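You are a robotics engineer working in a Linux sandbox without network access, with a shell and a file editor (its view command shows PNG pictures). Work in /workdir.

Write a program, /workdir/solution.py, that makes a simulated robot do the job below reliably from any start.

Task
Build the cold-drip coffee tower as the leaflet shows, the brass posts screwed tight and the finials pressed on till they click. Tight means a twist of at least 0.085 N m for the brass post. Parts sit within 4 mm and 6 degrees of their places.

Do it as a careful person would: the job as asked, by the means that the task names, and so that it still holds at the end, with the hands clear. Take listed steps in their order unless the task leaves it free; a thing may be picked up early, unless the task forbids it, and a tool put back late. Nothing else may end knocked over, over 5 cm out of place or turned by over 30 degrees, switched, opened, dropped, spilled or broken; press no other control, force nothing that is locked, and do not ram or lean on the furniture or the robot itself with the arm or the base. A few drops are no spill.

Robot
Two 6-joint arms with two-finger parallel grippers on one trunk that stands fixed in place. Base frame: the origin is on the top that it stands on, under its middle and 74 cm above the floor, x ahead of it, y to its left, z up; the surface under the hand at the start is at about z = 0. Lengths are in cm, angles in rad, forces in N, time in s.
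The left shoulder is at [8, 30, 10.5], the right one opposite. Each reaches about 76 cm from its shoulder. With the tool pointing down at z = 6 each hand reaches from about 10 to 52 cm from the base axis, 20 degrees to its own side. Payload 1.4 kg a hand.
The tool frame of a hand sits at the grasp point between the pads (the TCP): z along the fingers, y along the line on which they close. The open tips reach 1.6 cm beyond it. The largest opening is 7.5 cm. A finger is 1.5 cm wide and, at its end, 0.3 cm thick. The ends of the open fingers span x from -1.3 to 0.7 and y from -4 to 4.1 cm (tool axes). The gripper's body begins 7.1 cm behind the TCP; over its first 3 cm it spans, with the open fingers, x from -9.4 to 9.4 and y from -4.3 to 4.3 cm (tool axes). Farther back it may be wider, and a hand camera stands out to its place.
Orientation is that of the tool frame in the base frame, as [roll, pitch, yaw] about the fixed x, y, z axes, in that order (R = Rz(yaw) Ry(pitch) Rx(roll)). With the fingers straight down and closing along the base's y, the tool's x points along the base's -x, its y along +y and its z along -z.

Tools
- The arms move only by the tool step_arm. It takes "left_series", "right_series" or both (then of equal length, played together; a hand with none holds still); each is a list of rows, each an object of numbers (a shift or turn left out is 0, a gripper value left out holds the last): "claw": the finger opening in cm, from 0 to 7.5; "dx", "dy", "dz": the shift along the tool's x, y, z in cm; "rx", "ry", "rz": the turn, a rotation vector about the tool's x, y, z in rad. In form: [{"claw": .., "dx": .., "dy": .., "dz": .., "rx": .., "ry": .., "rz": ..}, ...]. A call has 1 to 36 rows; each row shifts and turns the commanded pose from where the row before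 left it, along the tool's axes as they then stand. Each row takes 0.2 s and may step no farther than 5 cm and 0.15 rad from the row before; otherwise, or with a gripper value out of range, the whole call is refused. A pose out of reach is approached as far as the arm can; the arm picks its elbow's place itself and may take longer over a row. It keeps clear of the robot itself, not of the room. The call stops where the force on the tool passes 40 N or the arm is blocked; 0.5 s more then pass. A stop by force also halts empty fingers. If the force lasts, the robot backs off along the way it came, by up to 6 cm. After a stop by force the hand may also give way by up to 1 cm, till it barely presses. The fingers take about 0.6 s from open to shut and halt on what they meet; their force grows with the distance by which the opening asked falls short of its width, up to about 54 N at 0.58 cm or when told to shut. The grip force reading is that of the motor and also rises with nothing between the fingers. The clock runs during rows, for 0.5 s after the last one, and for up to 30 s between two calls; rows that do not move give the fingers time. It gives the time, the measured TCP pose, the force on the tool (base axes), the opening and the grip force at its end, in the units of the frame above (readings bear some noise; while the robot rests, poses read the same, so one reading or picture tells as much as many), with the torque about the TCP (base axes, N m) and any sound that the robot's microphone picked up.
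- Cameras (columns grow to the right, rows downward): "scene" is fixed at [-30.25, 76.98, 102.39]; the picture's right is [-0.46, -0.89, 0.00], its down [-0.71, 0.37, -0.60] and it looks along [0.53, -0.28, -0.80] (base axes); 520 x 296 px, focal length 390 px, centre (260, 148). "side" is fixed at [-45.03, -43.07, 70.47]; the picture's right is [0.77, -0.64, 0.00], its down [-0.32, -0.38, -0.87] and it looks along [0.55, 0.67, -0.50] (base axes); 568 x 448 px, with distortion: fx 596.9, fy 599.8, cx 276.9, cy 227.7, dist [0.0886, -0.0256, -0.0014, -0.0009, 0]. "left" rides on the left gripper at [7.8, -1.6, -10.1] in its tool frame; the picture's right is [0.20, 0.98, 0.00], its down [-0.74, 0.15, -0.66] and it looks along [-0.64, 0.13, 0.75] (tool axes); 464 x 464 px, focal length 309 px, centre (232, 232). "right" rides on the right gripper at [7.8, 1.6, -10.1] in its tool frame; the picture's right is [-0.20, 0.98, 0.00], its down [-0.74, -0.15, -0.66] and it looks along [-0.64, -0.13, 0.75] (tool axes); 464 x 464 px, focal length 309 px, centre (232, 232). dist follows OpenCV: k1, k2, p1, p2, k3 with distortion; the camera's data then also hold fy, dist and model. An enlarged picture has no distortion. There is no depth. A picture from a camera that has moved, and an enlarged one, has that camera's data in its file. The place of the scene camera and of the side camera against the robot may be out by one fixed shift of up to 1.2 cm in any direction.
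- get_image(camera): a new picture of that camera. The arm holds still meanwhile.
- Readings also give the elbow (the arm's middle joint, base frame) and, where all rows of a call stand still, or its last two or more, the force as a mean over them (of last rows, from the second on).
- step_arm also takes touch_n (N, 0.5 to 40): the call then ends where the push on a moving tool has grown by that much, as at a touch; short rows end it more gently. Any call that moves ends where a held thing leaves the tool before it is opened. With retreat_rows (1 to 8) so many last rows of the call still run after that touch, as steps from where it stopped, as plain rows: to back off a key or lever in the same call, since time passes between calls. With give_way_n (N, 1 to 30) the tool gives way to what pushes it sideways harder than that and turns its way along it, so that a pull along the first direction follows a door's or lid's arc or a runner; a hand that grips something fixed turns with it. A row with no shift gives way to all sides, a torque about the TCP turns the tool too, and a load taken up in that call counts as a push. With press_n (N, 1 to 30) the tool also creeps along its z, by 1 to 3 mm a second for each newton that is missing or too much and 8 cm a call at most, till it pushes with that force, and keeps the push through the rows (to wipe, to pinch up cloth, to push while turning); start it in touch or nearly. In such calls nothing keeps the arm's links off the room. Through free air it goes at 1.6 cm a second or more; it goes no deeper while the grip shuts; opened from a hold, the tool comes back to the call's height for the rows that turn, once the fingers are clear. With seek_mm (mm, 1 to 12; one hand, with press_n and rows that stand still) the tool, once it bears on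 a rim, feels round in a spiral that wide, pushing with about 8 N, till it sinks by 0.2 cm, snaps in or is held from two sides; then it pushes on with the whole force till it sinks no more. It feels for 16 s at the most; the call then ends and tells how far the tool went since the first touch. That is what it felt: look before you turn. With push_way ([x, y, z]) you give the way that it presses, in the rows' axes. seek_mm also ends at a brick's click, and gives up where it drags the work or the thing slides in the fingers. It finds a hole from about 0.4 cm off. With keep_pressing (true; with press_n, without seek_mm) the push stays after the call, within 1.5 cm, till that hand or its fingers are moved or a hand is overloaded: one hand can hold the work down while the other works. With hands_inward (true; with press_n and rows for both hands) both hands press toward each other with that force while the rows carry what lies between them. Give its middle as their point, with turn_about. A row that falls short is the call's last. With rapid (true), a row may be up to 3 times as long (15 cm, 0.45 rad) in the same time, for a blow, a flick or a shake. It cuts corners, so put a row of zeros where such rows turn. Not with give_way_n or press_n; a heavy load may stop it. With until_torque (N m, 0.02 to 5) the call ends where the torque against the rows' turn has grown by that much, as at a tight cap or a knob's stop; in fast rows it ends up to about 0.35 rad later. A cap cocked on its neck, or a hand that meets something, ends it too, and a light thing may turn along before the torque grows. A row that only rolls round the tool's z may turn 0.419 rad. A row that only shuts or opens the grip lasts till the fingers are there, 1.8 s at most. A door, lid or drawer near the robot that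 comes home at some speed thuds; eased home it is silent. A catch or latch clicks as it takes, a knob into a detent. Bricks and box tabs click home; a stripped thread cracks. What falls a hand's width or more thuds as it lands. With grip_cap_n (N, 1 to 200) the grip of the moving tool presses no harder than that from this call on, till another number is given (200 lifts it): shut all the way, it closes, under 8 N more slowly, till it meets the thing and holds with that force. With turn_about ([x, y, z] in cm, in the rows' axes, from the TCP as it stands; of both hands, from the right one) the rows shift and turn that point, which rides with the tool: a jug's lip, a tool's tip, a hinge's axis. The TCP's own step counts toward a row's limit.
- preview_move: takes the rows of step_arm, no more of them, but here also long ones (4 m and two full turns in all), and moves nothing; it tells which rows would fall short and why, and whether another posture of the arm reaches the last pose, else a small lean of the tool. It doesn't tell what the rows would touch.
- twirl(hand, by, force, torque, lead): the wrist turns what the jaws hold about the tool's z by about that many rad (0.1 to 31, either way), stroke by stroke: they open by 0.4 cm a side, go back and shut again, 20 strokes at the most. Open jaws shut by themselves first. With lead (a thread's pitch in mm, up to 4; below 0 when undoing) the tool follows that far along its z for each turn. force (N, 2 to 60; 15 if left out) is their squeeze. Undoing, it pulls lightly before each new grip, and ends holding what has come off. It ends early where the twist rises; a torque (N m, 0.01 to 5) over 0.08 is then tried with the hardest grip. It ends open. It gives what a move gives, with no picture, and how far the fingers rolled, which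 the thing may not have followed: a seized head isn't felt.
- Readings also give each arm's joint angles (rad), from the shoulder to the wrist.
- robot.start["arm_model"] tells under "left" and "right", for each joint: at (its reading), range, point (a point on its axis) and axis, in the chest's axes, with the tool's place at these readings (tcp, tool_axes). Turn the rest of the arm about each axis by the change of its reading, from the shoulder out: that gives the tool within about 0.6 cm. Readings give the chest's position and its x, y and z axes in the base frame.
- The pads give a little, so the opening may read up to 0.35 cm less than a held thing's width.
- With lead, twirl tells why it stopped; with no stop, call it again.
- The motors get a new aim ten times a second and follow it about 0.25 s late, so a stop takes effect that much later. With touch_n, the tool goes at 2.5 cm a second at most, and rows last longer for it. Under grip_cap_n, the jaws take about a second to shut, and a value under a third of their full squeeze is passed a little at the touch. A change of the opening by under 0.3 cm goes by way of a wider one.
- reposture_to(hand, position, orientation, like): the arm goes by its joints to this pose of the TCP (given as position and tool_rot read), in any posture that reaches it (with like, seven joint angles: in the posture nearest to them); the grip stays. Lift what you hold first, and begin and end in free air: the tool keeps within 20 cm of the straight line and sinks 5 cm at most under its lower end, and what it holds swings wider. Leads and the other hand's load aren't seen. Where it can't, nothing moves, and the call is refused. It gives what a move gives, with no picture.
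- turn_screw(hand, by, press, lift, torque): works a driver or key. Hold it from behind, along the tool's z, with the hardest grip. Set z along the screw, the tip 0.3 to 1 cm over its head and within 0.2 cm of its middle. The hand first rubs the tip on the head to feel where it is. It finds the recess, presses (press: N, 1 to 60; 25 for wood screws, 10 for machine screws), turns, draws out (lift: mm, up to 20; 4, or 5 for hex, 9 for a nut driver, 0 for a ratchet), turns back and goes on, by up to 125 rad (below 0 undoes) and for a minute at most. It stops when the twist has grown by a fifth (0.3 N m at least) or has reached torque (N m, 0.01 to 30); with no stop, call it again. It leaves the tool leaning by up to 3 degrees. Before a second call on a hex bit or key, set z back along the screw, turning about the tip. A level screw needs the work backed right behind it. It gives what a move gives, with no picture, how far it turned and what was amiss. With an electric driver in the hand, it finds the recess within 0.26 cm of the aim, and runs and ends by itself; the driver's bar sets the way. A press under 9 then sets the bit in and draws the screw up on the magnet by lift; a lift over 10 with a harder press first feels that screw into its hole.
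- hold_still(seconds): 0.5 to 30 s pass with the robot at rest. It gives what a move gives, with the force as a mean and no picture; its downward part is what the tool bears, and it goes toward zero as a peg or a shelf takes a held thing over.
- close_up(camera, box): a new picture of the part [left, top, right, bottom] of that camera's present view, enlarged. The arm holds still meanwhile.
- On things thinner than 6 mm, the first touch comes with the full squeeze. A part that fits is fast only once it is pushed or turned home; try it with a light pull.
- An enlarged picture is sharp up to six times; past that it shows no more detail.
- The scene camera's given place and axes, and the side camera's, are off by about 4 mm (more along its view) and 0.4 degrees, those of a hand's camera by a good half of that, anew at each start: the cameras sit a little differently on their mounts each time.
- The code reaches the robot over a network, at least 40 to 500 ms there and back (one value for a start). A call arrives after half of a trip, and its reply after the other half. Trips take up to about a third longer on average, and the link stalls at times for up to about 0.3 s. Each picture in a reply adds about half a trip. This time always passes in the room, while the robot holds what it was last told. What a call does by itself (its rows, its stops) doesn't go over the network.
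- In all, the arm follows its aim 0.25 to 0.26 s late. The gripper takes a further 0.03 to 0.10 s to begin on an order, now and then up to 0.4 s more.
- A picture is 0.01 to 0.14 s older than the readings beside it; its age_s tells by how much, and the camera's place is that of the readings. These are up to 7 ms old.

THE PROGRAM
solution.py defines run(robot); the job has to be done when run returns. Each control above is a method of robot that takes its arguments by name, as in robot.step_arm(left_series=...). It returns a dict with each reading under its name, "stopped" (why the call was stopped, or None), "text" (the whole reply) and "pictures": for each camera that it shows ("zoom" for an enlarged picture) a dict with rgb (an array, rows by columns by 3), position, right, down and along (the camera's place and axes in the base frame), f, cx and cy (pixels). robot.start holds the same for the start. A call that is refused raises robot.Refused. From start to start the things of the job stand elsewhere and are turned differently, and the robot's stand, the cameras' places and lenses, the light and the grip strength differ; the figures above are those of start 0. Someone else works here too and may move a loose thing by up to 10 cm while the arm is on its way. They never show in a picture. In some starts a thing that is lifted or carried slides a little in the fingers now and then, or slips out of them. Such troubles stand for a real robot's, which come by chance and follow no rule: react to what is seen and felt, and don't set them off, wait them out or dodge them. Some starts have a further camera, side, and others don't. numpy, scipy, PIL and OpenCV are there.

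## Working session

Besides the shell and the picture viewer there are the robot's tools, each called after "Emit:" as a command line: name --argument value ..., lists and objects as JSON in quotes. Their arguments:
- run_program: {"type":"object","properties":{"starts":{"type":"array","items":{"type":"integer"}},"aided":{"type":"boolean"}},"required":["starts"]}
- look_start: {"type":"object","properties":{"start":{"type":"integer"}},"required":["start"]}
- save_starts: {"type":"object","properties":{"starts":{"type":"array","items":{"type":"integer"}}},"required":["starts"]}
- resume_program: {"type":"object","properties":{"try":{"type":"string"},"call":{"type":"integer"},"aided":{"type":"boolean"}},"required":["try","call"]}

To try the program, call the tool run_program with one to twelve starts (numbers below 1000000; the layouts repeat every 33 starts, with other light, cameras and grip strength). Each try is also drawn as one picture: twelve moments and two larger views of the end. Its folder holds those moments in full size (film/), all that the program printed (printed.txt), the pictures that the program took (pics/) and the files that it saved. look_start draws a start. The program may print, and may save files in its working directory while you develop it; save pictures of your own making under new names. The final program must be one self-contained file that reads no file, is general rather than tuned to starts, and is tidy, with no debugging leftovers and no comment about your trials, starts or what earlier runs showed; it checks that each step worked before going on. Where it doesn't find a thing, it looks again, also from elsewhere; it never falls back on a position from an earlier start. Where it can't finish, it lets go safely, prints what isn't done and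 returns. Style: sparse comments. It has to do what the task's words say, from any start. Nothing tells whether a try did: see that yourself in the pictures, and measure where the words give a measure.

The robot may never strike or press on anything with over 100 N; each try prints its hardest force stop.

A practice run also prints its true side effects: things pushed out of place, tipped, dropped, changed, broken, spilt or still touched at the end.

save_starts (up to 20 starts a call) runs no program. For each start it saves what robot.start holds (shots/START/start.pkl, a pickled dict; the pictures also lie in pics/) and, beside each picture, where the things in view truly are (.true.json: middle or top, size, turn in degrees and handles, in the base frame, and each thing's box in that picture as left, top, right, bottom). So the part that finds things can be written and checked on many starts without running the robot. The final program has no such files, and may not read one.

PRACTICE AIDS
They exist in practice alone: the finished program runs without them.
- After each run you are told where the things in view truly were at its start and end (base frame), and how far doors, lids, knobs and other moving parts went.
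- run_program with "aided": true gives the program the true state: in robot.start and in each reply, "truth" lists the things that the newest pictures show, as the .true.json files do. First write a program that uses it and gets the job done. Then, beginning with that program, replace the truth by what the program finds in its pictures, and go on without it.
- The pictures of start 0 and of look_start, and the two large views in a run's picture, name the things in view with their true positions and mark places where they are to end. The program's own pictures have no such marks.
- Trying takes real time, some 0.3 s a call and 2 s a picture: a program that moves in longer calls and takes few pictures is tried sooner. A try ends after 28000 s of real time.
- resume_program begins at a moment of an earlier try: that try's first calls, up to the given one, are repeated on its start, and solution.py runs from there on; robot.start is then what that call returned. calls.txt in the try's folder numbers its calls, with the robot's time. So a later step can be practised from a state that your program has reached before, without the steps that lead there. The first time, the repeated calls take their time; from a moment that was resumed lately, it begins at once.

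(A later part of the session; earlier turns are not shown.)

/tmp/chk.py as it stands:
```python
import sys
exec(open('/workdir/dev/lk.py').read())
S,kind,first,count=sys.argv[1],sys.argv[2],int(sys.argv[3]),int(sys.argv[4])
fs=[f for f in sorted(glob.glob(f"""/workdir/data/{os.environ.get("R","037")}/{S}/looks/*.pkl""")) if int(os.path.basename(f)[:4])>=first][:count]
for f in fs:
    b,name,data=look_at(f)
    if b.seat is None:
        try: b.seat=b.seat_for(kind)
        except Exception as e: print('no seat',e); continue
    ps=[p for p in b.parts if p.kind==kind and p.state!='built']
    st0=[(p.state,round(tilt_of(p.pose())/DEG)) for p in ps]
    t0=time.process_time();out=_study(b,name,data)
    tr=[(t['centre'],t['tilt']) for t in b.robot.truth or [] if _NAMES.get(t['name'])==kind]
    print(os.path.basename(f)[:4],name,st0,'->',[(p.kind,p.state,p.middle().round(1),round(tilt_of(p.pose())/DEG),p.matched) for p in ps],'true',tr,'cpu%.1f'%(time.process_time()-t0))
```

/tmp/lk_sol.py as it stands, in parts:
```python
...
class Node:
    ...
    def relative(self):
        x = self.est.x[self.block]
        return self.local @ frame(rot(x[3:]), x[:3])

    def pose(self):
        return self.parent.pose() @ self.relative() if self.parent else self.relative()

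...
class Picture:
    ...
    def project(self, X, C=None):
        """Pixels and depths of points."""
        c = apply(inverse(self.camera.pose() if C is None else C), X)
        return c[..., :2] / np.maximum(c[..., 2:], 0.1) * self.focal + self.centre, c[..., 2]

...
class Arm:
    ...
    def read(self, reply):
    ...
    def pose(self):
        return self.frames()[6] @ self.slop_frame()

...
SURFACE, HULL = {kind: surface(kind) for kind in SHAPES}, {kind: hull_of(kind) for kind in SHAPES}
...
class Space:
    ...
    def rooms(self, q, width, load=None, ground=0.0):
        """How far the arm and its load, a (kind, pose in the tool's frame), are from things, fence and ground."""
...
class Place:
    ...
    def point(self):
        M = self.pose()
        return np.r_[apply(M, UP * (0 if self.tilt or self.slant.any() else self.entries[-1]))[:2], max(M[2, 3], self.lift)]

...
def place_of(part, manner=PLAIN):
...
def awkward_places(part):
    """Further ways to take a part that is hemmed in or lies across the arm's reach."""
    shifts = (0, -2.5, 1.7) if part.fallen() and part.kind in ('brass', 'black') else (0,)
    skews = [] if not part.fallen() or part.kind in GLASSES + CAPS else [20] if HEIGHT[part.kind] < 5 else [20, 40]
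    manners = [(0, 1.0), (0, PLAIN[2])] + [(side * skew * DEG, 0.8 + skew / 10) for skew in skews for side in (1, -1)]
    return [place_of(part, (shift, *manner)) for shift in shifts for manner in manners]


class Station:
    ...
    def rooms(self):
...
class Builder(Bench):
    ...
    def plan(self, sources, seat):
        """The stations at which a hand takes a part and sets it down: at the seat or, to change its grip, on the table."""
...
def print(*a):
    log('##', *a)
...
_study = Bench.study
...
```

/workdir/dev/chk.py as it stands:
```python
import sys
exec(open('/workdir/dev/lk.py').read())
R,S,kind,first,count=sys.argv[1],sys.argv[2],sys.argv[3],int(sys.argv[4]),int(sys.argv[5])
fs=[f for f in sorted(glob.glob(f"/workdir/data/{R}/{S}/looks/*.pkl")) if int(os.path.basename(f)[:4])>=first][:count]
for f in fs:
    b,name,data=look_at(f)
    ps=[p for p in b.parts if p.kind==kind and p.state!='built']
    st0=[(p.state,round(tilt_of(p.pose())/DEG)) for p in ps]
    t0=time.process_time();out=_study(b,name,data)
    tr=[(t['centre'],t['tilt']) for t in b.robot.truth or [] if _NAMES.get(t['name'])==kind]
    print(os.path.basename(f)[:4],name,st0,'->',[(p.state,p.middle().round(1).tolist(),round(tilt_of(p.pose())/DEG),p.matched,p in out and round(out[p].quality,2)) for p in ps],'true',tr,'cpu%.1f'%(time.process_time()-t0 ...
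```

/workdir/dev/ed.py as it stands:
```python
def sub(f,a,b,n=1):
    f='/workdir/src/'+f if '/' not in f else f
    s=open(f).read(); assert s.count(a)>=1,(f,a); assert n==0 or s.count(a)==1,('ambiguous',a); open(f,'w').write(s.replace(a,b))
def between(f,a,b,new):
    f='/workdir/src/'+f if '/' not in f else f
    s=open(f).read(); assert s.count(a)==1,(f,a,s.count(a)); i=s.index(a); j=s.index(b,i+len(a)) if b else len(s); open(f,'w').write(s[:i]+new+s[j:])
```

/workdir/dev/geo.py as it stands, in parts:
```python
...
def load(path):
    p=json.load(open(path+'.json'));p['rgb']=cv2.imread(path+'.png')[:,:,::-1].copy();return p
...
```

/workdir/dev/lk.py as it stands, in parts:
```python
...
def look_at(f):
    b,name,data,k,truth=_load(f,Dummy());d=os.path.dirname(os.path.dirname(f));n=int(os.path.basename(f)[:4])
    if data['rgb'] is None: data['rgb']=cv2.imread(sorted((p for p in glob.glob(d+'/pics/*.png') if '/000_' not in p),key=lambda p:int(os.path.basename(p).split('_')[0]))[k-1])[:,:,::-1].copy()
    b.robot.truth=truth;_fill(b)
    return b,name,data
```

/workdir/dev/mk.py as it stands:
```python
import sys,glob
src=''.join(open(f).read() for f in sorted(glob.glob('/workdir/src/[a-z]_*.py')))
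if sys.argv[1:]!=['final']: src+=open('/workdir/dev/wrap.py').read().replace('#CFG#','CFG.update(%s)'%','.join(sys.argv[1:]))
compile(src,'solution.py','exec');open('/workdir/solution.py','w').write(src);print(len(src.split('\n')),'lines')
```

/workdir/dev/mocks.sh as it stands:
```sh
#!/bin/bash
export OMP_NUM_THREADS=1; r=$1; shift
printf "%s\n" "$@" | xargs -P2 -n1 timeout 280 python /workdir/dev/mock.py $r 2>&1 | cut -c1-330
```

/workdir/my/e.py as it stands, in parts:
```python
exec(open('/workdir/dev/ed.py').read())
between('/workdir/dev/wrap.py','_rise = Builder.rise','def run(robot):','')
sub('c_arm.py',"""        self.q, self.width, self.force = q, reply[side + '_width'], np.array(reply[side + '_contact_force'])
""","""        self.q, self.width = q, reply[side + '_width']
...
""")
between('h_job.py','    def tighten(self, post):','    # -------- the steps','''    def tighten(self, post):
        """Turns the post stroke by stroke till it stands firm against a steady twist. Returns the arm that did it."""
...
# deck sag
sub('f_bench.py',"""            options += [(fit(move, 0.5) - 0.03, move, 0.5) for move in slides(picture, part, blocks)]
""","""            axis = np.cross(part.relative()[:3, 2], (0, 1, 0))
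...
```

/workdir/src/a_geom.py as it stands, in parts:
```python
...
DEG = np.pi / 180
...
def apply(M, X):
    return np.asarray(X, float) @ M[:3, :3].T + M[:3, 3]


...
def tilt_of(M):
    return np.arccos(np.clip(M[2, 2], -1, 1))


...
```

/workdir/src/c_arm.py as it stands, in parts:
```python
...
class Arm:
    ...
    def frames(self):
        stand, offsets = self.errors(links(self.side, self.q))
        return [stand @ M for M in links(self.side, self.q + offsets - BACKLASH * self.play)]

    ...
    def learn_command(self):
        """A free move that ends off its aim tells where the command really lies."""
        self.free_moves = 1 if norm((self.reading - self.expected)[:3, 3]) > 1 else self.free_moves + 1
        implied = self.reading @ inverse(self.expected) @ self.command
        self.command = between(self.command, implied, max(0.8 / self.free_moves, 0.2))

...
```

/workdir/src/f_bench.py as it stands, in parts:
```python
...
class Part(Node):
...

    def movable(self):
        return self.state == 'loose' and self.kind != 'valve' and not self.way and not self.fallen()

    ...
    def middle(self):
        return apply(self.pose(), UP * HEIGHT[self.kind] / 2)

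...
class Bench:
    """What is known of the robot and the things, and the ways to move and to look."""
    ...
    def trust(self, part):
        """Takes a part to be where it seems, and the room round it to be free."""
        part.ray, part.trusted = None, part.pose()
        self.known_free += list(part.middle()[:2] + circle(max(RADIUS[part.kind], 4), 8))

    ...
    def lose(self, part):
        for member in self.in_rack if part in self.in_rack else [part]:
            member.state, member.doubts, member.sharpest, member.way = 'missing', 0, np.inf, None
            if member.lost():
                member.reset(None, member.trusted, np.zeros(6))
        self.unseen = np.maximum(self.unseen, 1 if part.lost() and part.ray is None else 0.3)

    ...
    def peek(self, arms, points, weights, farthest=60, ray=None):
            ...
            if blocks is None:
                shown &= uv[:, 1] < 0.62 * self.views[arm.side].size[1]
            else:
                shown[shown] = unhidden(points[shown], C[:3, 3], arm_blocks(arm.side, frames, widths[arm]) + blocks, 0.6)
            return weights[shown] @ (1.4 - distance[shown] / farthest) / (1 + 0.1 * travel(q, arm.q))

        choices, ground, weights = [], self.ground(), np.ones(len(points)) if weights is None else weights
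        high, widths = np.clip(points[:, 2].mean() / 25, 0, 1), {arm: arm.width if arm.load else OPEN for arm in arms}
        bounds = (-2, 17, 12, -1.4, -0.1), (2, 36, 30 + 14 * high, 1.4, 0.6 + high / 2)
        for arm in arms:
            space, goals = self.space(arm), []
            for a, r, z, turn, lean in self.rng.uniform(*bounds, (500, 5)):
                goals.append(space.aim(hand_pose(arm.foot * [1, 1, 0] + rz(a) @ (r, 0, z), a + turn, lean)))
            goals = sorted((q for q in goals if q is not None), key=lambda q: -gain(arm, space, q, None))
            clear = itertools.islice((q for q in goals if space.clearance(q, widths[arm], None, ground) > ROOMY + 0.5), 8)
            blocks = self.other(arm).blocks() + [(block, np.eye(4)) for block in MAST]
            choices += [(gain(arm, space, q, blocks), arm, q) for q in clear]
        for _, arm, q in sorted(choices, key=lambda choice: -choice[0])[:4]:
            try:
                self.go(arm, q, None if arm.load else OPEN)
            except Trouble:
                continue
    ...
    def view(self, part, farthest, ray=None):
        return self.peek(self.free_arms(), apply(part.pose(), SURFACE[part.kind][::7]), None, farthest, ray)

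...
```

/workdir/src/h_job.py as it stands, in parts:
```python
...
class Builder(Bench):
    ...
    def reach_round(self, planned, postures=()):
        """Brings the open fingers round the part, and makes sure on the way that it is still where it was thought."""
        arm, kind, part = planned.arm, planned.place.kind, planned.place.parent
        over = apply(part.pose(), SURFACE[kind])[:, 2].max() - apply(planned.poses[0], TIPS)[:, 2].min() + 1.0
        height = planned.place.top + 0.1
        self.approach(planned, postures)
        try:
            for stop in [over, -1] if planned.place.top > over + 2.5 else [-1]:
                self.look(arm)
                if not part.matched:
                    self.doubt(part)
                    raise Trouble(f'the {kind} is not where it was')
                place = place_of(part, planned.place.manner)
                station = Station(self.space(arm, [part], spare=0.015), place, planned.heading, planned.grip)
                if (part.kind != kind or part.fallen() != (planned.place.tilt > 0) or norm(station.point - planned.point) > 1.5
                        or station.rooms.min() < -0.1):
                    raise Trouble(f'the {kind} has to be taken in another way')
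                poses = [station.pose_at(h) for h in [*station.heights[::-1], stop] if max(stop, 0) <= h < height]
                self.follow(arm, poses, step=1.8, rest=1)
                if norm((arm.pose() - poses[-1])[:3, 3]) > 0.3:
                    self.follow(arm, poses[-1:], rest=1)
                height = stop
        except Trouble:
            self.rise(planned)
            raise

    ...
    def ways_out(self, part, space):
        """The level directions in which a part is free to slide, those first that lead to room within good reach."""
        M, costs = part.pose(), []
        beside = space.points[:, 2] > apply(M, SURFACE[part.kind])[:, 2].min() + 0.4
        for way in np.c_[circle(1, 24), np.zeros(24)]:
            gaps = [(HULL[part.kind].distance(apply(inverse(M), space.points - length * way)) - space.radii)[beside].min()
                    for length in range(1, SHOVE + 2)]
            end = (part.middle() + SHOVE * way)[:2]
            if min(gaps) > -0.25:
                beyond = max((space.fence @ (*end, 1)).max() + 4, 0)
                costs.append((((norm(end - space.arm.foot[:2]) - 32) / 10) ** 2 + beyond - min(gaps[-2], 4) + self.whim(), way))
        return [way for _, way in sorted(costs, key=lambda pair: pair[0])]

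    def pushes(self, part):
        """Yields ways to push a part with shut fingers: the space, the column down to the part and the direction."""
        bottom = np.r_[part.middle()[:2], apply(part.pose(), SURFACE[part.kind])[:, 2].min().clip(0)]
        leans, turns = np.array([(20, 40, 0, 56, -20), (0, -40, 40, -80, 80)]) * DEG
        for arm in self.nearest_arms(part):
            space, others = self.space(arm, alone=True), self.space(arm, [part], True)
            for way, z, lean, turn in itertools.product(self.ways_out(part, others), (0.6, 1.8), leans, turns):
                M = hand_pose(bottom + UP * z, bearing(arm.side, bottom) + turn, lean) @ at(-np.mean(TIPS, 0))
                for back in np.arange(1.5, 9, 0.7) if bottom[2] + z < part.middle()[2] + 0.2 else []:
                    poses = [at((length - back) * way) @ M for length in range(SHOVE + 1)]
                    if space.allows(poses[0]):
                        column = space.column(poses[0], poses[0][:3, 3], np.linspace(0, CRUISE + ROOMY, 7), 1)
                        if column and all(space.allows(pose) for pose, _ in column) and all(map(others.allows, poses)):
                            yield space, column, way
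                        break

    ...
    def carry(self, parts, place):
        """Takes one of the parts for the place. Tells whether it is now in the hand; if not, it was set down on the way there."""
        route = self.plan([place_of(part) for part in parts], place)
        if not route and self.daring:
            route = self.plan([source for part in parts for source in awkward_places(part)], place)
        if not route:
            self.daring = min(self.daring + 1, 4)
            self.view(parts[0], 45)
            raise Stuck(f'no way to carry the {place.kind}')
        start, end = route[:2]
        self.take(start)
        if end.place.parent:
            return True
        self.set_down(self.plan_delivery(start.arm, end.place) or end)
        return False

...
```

```bash
cd /workdir && export OMP_NUM_THREADS=1 && python dev/chk.py 041 436 finial 483 14 | cut -c1-420; ls data/041/436/ | head -40; cat dev/mock.py | head -80
```

```text
0483 left [('loose', 0), ('loose', 92)] -> [('loose', [11.1, 40.1, 1.1], 0, False, False), ('loose', [52.9, 64.5, 1.0], 91, True, np.float64(0.42))] true [] cpu1.2
0485 left [('loose', 0), ('loose', 91)] -> [('loose', [11.2, 40.1, 1.1], 0, False, False), ('loose', [52.7, 64.4, 1.2], 90, True, np.float64(0.63))] true [] cpu0.3
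0487 left [('loose', 0), ('missing', 0)] -> [('loose', [11.2, 40.1, 1.1], 0, False, False), ('loose', [41.7, 27.4, 3.2], 90, True, False)] true [] cpu1.5
0489 left [('loose', 0), ('loose', 90)] -> [('loose', [11.2, 40.1, 1.1], 0, False, False), ('loose', [41.7, 27.4, 3.2], 90, False, np.float64(0.09))] true [] cpu0.2
0491 left [('loose', 0), ('loose', 90)] -> [('loose', [11.2, 40.1, 1.1], 0, False, False), ('missing', [28.9, 44.8, 1.1], 0, False, np.float64(0.14))] true [] cpu0.6
0493 left [('loose', 0), ('missing', 0)] -> [('loose', [11.2, 40.1, 1.1], 0, True, np.float64(0.61)), ('loose', [36.2, 40.9, 3.4], 90, True, False)] true [] cpu1.2
0495 left [('loose', 0), ('loose', 90)] -> [('loose', [11.2, 40.1, 1.1], 0, False, False), ('loose', [36.2, 40.9, 3.3], 90, False, False)] true [] cpu0.2
0497 left [('loose', 0), ('loose', 90)] -> [('loose', [11.2, 40.1, 1.1], 0, False, False), ('loose', [36.2, 40.9, 3.3], 90, False, False)] true [] cpu0.2
0499 left [('loose', 0), ('missing', 0)] -> [('loose', [11.2, 40.1, 1.1], 0, False, False), ('missing', [28.9, 44.8, 1.1], 0, False, False)] true [] cpu0.7
0500 side [('loose', 0), ('missing', 0)] -> [('loose', [11.2, 40.0, 1.1], 0, False, False), ('loose', [53.2, 64.1, 1.1], 0, True, False)] true [] cpu0.3
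0502 left [('loose', 0), ('loose', 0)] -> [('loose', [11.2, 40.0, 1.1], 0, False, False), ('loose', [53.1, 64.0, 1.3], 0, False, np.float64(0.53))] true [] cpu0.2
0504 left [('loose', 0), ('loose', 0)] -> [('loose', [11.2, 40.0, 1.1], 0, False, False), ('loose', [53.1, 64.0, 1.3], 0, True, np.float64(0.69))] true [] cpu0.1
0507 left [('loose', 0), ('loose', 0)] -> [('loose', [11.2, 40.0, 1.1], 0, False, False), ('loose', [53.1, 64.0, 1.3], 0, False, np.float64(0.41))] true [] cpu0.2
0509 left [('loose', 0), ('loose', 0)] -> [('loose', [11.2, 40.0, 1.1], 0, False, False), ('loose', [52.8, 63.9, 1.5], 0, False, np.float64(0.44))] true [] cpu0.1
ck00.pkl
ck01.pkl
ck02.pkl
ck03.pkl
ck04.pkl
ck05.pkl
ck06.pkl
ck07.pkl
ck08.pkl
ck09.pkl
ck10.pkl
ck11.pkl
ck12.pkl
ck13.pkl
ck14.pkl
ck15.pkl
log.txt
looks
moves.pkl
pics
views
"""kinematic dry run from a survey checkpoint: python dev/mock.py RUN S [S..]"""
import sys,os,subprocess,json,pickle
src=''.join(open(f).read() for f in sorted(__import__('glob').glob('/workdir/src/[a-z]_*.py')))+open('/workdir/dev/wrap.py').read().replace('#CFG#','CFG.update(views=False,pics=999)')
open('/tmp/mock_sol.py','w').write(src);exec(compile(src,'/tmp/mock_sol.py','exec'))
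class Refused(Exception): pass
class R:
    Refused=Refused
    def __init__(s,b):
        s.start={};s.t=0;s.b=b
        s.M={k:links(k,a.q)[6] for k,a in b.arms.items()};s.w={k:7.5 for k in SIDES};s.turn=0
        for k,a in b.arms.items(): a.command=a.reading=s.M[k]
    def step_arm(s,**kw):
        out=dict(stopped=None,text='');b=s.b
        for k in SIDES:
            rows=kw.get(k+'_series',[]);assert len(rows)<=36
            for r in rows:
                d=np.array([r.get(a,0.) for a in('dx','dy','dz','rx','ry','rz')]);assert norm(d[:3])<=5 and norm(d[3:])<=0.15
                if 'until_torque' in kw:
                    s.turn+=norm(d[3:])
                    if s.turn>18.8: out['stopped']='torque';break
                s.M[k]=s.M[k]@frame(rot(d[3:]),d[:3]);s.t+=0.2
                assert slack(joints_for(k,s.M[k]))>-0.03,(k,joints_for(k,s.M[k]))
                if 'claw' in r:
                    s.w[k]=r['claw']
                    if r['claw']==0: s.w[k]=GRIPS[min([p for p in b.parts if p.kind in GRIPS and (p.state=='loose' or p.kind=='brass')],key=lambda p:norm(apply(p.pose(),UP*GRIPS[p.kind][0])-b.arms[k].position())-(4.4 if p.kind=='deck' else 0)).kind][1]
            if b.arms[k].load and b.arms[k].load.kind=='brass': s.turn=0
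            q=joints_for(k,s.M[k]);g=SIDES[k]
            out.update({k+'_position':[float(v) for v in s.M[k][:3,3].round(2)],k+'_tool_rot':list(Rotation.from_matrix(s.M[k][:3,:3]).as_euler('xyz')),k+'_width':s.w[k],k+'_joint angles':[-g*q[0],q[1],0,q[2]+np.pi/2,q[3],g*q[4]+np.pi/2,-g*q[5]],k+'_contact_force':[0,0,0],k+'_wrist_torque':[0,0,0.3*(s.turn>18.8)],k+'_finger_force':0})
        s.t+=0.5;out['time_s']=round(s.t,1)
        return out
    def get_image(s,camera): return dict(pictures={camera:None})
    def close_up(s,camera,box): return dict(pictures={'zoom':None})
def study(b,name,data,wary=False):
    for p in b.parts: p.matched=True
    return {}
Bench.study=study
Builder.press_home=lambda b,arm:None
FRICTION[:]=0;BACKLASH[0]=1e-9
def load(run_,S,k=0):
    b,steps,n=_load(f'/workdir/data/{run_}/{S}/ck{k:02d}.pkl',None);b.clicked=False;b.daring=0
    for a in b.arms.values(): a.refused=[]
    b.decoys=[]
    for p in b.parts+[b.rack]: p.homes=[];p.tumbled=False
    for p in b.parts+[b.rack]:
        if not hasattr(p,"ray"):
            p.ray,p.handled=None,False;p.trusted=p.pose() if p.ever_seen else None
            if p.ever_seen: b.known_free+=list(p.position()[:2]+circle(max(RADIUS[p.kind],4),8))
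            if p is b.rack and p.ever_seen: p.state="loose"
    b.robot=Spy(R(b));return b,steps
if __name__=='__main__':
  for S in sys.argv[2:]:
    os.makedirs(f'/tmp/mock{S}',exist_ok=True);os.chdir(f'/tmp/mock{S}');_LOG[0]=None;_T0[0]=time.process_time()
    b,steps=load(sys.argv[1],S)
    try:
        while steps:
            log('STEP',19-len(steps),steps[0]);b.fit(b.seat_for(steps[0]));steps.pop(0)
        b.leave()
    except Exception: log(traceback.format_exc())
    L=open('log.txt').read()
    _print(S,'left',steps[:1],'calls',b.robot.n,'t',b.robot.t,'cpu %.0f'%(time.process_time()-_T0[0]),'takes',L.count('> take'),sorted(set(l for l in L.split('\n') if l.startswith('##') or 'Error' in l)),flush=True)
```

```bash
cd /workdir && export OMP_NUM_THREADS=1 && cat > /tmp/t1.py <<'EOF'
exec(open('/workdir/dev/lk.py').read())
for n in ('0766','0781'):
    f=glob.glob(f'/workdir/data/041/430/looks/{n}*.pkl')[0]
    b,name,data=look_at(f)
    _study(b,name,data)
    p=[p for p in b.parts if p.kind=='wide'][0]
    print(p.state,p.pose().round(2), tilt_of(p.pose())/DEG)
    b.trust(p)
    for daring in (0,1,2,3):
        b.daring=daring
        t=time.process_time()
        r=b.plan([place_of(p)], b.seat) or (b.plan(awkward_places(p), b.seat) if daring else None)
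        print(daring, r and [(s.arm.side, s.point.round(1), round(s.heading/DEG), round(s.rooms.min(),2), s.poses[0][:3,2].round(2), s.poses[0][:3,1].round(2)) for s in r], time.process_time()-t)
        if r: break
EOF
python /tmp/t1.py 2>&1 | tail -30; ls data/041/430/views | tail -5
```

```text
loose [[ 0.1  -0.99  0.13 11.31]
 [ 0.59  0.17  0.79  2.19]
 [-0.8  -0.    0.6   1.36]
 [ 0.    0.    0.    1.  ]] 52.98224901035555
0 [('right', array([11.3,  2.2,  1.4]), 92, np.float64(2.84), array([-0.16,  0.07, -0.98]), array([-0.99,  0.04,  0.16])), ('right', array([36.1, 17.1, 20.8]), 67, np.float64(1.55), array([ 0.33,  0.76, -0.56]), array([-0.92,  0.4 ,  0.  ]))] 0.47527344299999985
loose [[ 0.14 -0.98  0.14 11.26]
 [ 0.59  0.2   0.78  2.42]
 [-0.8  -0.03  0.61  1.23]
 [ 0.    0.    0.    1.  ]] 52.75171124438556
0 [('right', array([11.3,  2.4,  1.2]), 430, np.float64(2.5), array([ 0.14,  0.03, -0.99]), array([-0.95,  0.27, -0.13])), ('right', array([36.1, 17.1, 20.8]), 54, np.float64(1.55), array([ 0.48,  0.67, -0.56]), array([-0.81,  0.58,  0.  ]))] 0.4901089479999996
0972.jpg
0973.jpg
0975.jpg
0977.jpg
0979.jpg
```

```bash
cd /workdir && export OMP_NUM_THREADS=1 && python dev/chk.py 041 436 finial 511 40 | sed -e "s/('loose', \[11[^)]*)[)]*, //" | cut -c1-200; grep -n '^##' data/041/436/log.txt | tail -22 | cut -c1-140
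```

```text
0512 left [('loose', 0), ('missing', 0)] -> [('missing', [53.1, 64.0, 1.3], 0, False, False)] true [] cpu0.8
0514 left [('loose', 0), ('missing', 0)] -> [('loose', [28.0, 73.1, 2.2], 91, True, False)] true [] cpu1.5
0516 left [('loose', 0), ('loose', 91)] -> [('loose', [28.7, 73.9, 1.5], 91, False, np.float64(0.45))] true [] cpu0.8
0518 left [('loose', 0), ('loose', 91)] -> [('loose', [29.4, 76.9, 1.4], 113, True, np.float64(0.37))] true [] cpu0.7
0520 left [('loose', 0), ('missing', 0)] -> [('loose', [55.2, 65.9, 0.6], 90, True, False)] true [] cpu1.5
0522 left [('loose', 0), ('loose', 90)] -> [('loose', [56.2, 66.4, 0.0], 90, True, np.float64(0.82))] true [] cpu0.2
0524 left [('loose', 0), ('loose', 90)] -> [('loose', [56.0, 66.4, 0.1], 89, True, np.float64(0.57))] true [] cpu0.1
0526 left [('loose', 0), ('loose', 89)] -> [('loose', [56.0, 66.4, 0.1], 89, False, False)] true [] cpu0.1
0530 left [('loose', 0), ('loose', 89)] -> [('loose', [56.0, 66.4, 0.1], 89, False, False)] true [] cpu0.2
0532 left [('loose', 0), ('loose', 89)] -> [('loose', [56.0, 66.4, 0.1], 89, False, False)] true [] cpu0.1
0537 left [('held', 6), ('loose', 89)] -> [('held', [16.3, 2.3, 9.9], 5, True, np.float64(0.76)), ('loose', [56.0, 66.4, 0.1], 89, False, False)] true [] cpu0.2
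0540 left [('held', 0), ('loose', 89)] -> [('held', [16.3, 2.5, 1.8], 1, True, np.float64(0.87)), ('loose', [56.0, 66.4, 0.1], 89, False, False)] true [] cpu0.2
0548 left [('loose', 0), ('loose', 89)] -> [('loose', [16.4, 2.5, 1.1], 0, True, np.float64(0.85)), ('loose', [55.9, 66.3, 0.1], 89, False, False)] true [] cpu0.1
0550 left [('loose', 0), ('loose', 89)] -> [('loose', [16.4, 2.5, 1.1], 0, True, np.float64(0.87)), ('loose', [55.9, 66.3, 0.1], 89, False, False)] true [] cpu0.1
0555 left [('held', 1), ('loose', 89)] -> [('held', [33.8, 41.6, 26.6], 2, True, np.float64(0.86)), ('loose', [55.9, 66.3, 0.1], 89, False, False)] true [] cpu0.2
0558 left [('held', 0), ('loose', 89)] -> [('held', [33.8, 41.5, 25.1], 0, True, np.float64(0.87)), ('loose', [55.9, 66.3, 0.1], 89, False, False)] true [] cpu0.2
0569 left [('loose', 89)] -> [('loose', [55.9, 66.3, 0.1], 89, False, False)] true [] cpu0.1
0571 left [('loose', 89)] -> [('loose', [55.9, 66.3, 0.1], 89, False, False)] true [] cpu0.1
0573 left [('loose', 89)] -> [('loose', [55.9, 66.3, 0.1], 89, False, False)] true [] cpu0.1
0575 left [('loose', 89)] -> [('loose', [55.9, 66.3, 0.1], 89, False, False)] true [] cpu0.1
0577 left [('loose', 89)] -> [('loose', [55.9, 66.3, 0.1], 89, False, False)] true [] cpu0.3
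0579 left [('loose', 89)] -> [('loose', [55.9, 66.3, 0.1], 89, False, False)] true [] cpu0.2
0581 left [('loose', 89)] -> [('loose', [55.9, 66.3, 0.1], 89, False, False)] true [] cpu0.1
0583 left [('loose', 89)] -> [('loose', [55.9, 66.3, 0.1], 89, False, False)] true [] cpu0.1
0585 left [('loose', 89)] -> [('loose', [56.0, 66.3, 0.1], 89, True, np.float64(0.56))] true [] cpu0.1
0588 left [('loose', 89)] -> [('loose', [56.0, 66.3, 0.1], 89, False, False)] true [] cpu0.1
0590 left [('loose', 89)] -> [('loose', [56.2, 66.4, 0.0], 88, True, np.float64(0.63))] true [] cpu0.3
0592 left [('loose', 88)] -> [('loose', [56.2, 66.4, 0.0], 88, False, False)] true [] cpu0.2
0594 left [('loose', 88)] -> [('loose', [56.2, 66.4, 0.0], 88, False, False)] true [] cpu0.3
0596 left [('loose', 88)] -> [('loose', [56.2, 66.4, 0.0], 88, True, np.float64(0.76))] true [] cpu0.1
0598 left [('loose', 88)] -> [('loose', [56.2, 66.4, 0.0], 89, True, np.float64(0.65))] true [] cpu0.1
0600 left [('loose', 89)] -> [('loose', [56.3, 66.4, -0.0], 89, True, np.float64(0.71))] true [] cpu0.2
322:## the deck slipped out of the fingers; trying again
647:## the finial slipped out of the fingers; trying again
699:## the finial is not where it was; trying again
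725:## no way to carry the finial; trying again
734:## no way to carry the finial; trying again
798:## no way to carry the finial; trying again
807:## no way to carry the finial; trying again
817:## no way to carry the finial; trying again
827:## no way to carry the finial; trying again
837:## no way to carry the finial; trying again
847:## no way to carry the finial; trying again
857:## no way to carry the finial; trying again
867:## no way to carry the finial; trying again
877:## no way to carry the finial; trying again
888:## no way to carry the finial; trying again
898:## no way to carry the finial; trying again
908:## no way to carry the finial; trying again
918:## no way to carry the finial; trying again
928:## no way to carry the finial; trying again
938:## no way to carry the finial; trying again
```

```bash
cd /workdir && export OMP_NUM_THREADS=1 && cat > /tmp/e2.py <<'EOF'
exec(open('/workdir/dev/ed.py').read())
sub('c_arm.py', "[:3, 3]) > 1 else self.free_moves + 1", "[:3, 3]) > 0.6 else self.free_moves + 1")
sub('h_job.py', """            for stop in [over, -1] if planned.place.top > over + 2.5 else [-1]:
""", """            for stop in [min(over, planned.place.top), -1] if planned.place.top > over + 2.5 or arm.free_moves < 2 else [-1]:
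""")
sub('f_bench.py', """        bounds = (-2, 17, 12, -1.4, -0.1), (2, 36, 30 + 14 * high, 1.4, 0.6 + high / 2)
        for arm in arms:
            space, goals = self.space(arm), []
""", """        for arm in arms:
            space, goals = self.space(arm), []
            reach = np.clip(norm((points - arm.foot)[:, :2], axis=1).min() - 12, 36, 48)
            bounds = (-2, reach - 19, 12, -1.4, -0.1), (2, reach, 30 + 14 * high, 1.4, 0.6 + high / 2)
""")
sub('f_bench.py', """    def movable(self):
""", """    def bottom(self):
        return apply(self.pose(), SURFACE[self.kind])[:, 2].min()

    def movable(self):
""")
sub('h_job.py', """            self.view(parts[0], 45)
            raise Stuck""", """            self.view(parts[0], 45)
            if parts[0].state == 'loose' and parts[0].bottom() < -0.6:  # it cannot be in the table
                self.lose(parts[0])
            raise Stuck""")
sub('h_job.py', """        M, costs = part.pose(), []
        beside = space.points[:, 2] > apply(M, SURFACE[part.kind])[:, 2].min() + 0.4
""", """        M, costs, beside = part.pose(), [], space.points[:, 2] > part.bottom() + 0.4
""")
sub('h_job.py', "apply(part.pose(), SURFACE[part.kind])[:, 2].min().clip(0)]", "max(part.bottom(), 0)]")
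EOF
python /tmp/e2.py && cat > /tmp/t2.py <<'EOF'
exec(open('/workdir/dev/lk.py').read())
f=glob.glob(f'/workdir/data/041/436/looks/0571*.pkl')[0]
b,name,data=look_at(f)
p=[p for p in b.parts if p.kind=='finial' and p.state=='loose'][0]
def go(s,arm,q,o=None):
    C=s.space(arm).frames(q)[6]@s.cameras[arm.side].relative()
    print(arm.side,C[:3,3].round(1),norm(C[:3,3]-p.middle()).round(1),s.views[arm.side].project([p.middle()],C)[0].round())
Bench.go=go;Bench.look=lambda s,a,p=None:{}
for i in range(5): b.view(p,45)
print(p.bottom())
EOF
python /tmp/t2.py; python - <<'EOF'
import pickle,glob,numpy as np
m=pickle.load(open('/workdir/data/041/428/moves.pkl','rb'))
print(type(m),len(m), m[10] if isinstance(m,list) else None)
EOF
```

```text
left [21.5 64.4 22.1] 40.9 [[181. 167.]]
left [27.8 53.8 23.6] 38.7 [[ 85. 171.]]
left [27.7 48.1 23.1] 40.7 [[64. 93.]]
left [26.7 54.3 18.6] 36.6 [[196. 167.]]
left [31.  51.4 19.2] 34.7 [[242. 134.]]
-0.8054432248336136
<class 'list'> 401 {'n': 27, 'side': 'left', 'q0': array([-0.65107326, -0.30253037,  0.64266975,  0.92703034,  0.22016127,
       -0.62193527]), 'path': array([[-0.64899526, -0.29695459,  0.41332551,  1.15026222,  0.21945258,
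        -0.61962101],
       [-0.6483221 , -0.28656985,  0.34101342,  1.2120388 ,  0.21925101,
        -0.61896284],
       [-0.64798602, -0.28000548,  0.30358748,  1.24282448,  0.21915033,
        -0.61863426],
       [-0.64785162, -0.27727772,  0.28852017,  1.25513364,  0.21911007,
        -0.61850286]]), 'cmd': array([-0.64385162, -0.27507772,  0.28582017,  1.26393364,  0.21490527,
       -0.60980286]), 'q': array([-0.64406022, -0.27816669,  0.29133143,  1.2566045 ,  0.21805711,
       -0.61740768]), 'F': array([-2. ,  0.9, -4.3]), 'free': True, 'rest': 0, 'stopped': None, 'load': 'brass', 'play': np.float64(1.0), 'expected': array([[-9.31195177e-01, -5.97994516e-03,  3.64471922e-01,
         2.51857757e+01],
       [-7.33351460e-03,  9.99970395e-01, -2.32985108e-03,
         1.69627223e+01],
       [-3.64447199e-01, -4.84240624e-03, -9.31211464e-01,
         1.74664486e+01],
       [ 0.00000000e+00,  0.00000000e+00,  0.00000000e+00,
         1.00000000e+00]]), 'reading': array([[-9.32307085e-01, -5.29343534e-03,  3.61628925e-01,
         2.51200000e+01],
       [-6.14646670e-03,  9.99980380e-01, -1.20859517e-03,
         1.70300000e+01],
       [-3.61615432e-01, -3.34952198e-03, -9.32321329e-01,
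         1.74000000e+01],
       [ 0.00000000e+00,  0.00000000e+00,  0.00000000e+00,
         1.00000000e+00]]), 'moves': 7}
```

```bash
cd /workdir && export OMP_NUM_THREADS=1 && python - <<'EOF'
import pickle,glob,numpy as np
E=[]
for f in sorted(glob.glob('/workdir/data/041/*/moves.pkl')):
    m=pickle.load(open(f,'rb'))
    fr=[x for x in m if x['free'] and not x['stopped'] and np.linalg.norm(x['F'])<12]
    for i,x in enumerate(fr):
        e=np.linalg.norm((x['reading']-x['expected'])[:3,3])
        nxt=[y for y in fr[i+1:] if y['side']==x['side']][:1]
        e2=np.linalg.norm((nxt[0]['reading']-nxt[0]['expected'])[:3,3]) if nxt else -1
        E.append((e,x['moves'],e2,int(f.split('/')[-2]),x['n'],x['rest']))
E=np.array(E)
print(len(E),[(t,(E[:,0]>t).sum()) for t in (0.3,0.4,0.5,0.6,0.8,1)])
np.set_printoptions(suppress=True,precision=2,linewidth=150)
print(E[(E[:,0]>0.5)&(E[:,0]<1)&(E[:,1]>1)][:40])
EOF
bash dev/mocks.sh 022 3 4
```

```text
3090 [(0.3, np.int64(375)), (0.4, np.int64(128)), (0.5, np.int64(42)), (0.6, np.int64(19)), (0.8, np.int64(6)), (1, np.int64(3))]
[[  0.63  23.     0.21 425.   446.     0.  ]
 [  0.63  27.     0.41 425.   462.     0.  ]
 [  0.57  19.     0.21 426.   234.     0.  ]
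 [  0.51  25.     0.26 426.   252.     0.  ]
 [  0.51 144.     0.22 426.   678.     0.  ]
 [  0.56  34.     0.38 427.   299.     0.  ]
 [  0.52  41.     0.17 427.   320.     0.  ]
 [  0.86   4.     0.73 428.   168.     0.  ]
 [  0.59  12.     0.47 428.   262.     0.  ]
 [  0.54  19.     0.34 428.   274.     0.  ]
 [  0.5   92.     0.25 428.   535.     0.  ]
 [  0.53  98.     0.3  428.   560.     0.  ]
 [  0.6  101.     0.06 428.   573.     0.  ]
 [  0.51 108.     0.23 428.   613.     0.  ]
 [  0.67   9.     0.61 430.   152.     1.  ]
 [  0.61  10.     0.51 430.   153.     1.  ]
 [  0.51  11.     0.51 430.   155.     0.  ]
 [  0.51  12.     0.41 430.   156.     0.  ]
 [  0.89  20.     0.63 430.   173.     0.  ]
 [  0.63  21.     0.47 430.   175.     0.  ]
 [  0.51   3.     0.15 430.   265.     0.  ]
 [  0.57   8.     0.27 430.   274.     0.  ]
 [  0.69  40.     0.29 430.   425.     0.  ]
 [  0.73  45.     0.26 430.   445.     0.  ]
 [  0.52 133.     0.09 430.   725.     0.  ]
 [  0.81 141.     0.05 430.   742.     0.  ]
 [  0.53  43.     0.1  430.   976.     0.  ]
 [  0.53  72.     0.18 431.   409.     0.  ]
 [  0.7    2.     1.45 432.    89.     0.  ]
 [  0.53   2.     0.42 432.   113.     0.  ]
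 [  0.66   2.     0.66 432.   148.     0.  ]
 [  0.66   3.     0.4  432.   151.     0.  ]
 [  0.54   7.     0.36 432.   217.     0.  ]
 [  0.55   5.     0.39 433.   200.     0.  ]
 [  0.54  30.     0.32 433.   479.     0.  ]
 [  0.58  16.     0.34 434.   148.     0.  ]
 [  0.6   27.     0.23 434.   454.     0.  ]
 [  0.52   6.     0.38 436.   263.     0.  ]]
3 left [] calls 705 t 972.1 cpu 40 takes 20 []
4 left [] calls 719 t 994.7 cpu 47 takes 20 []
```

```bash
cd /workdir && export OMP_NUM_THREADS=1 && cat > /tmp/e3.py <<'EOF'
exec(open('/workdir/dev/ed.py').read())
sub('c_arm.py', "[:3, 3]) > 0.6 else self.free_moves + 1", "[:3, 3]) > 0.75 else self.free_moves + 1")
sub('h_job.py', "or arm.free_moves < 2 else", "or arm.free_moves < 4 else")
EOF
python /tmp/e3.py; bash dev/mocks.sh 022 3 4 5 6; awk 'length>130' src/*.py; python dev/mk.py calls=1100 pics=330 cpu=700
```

```text
3 left [] calls 707 t 973.4 cpu 40 takes 20 []
4 left [] calls 721 t 996.4 cpu 47 takes 20 []
6 left [] calls 680 t 919.6 cpu 35 takes 19 []
5 left [] calls 721 t 988.8 cpu 43 takes 21 []
2855 lines
```

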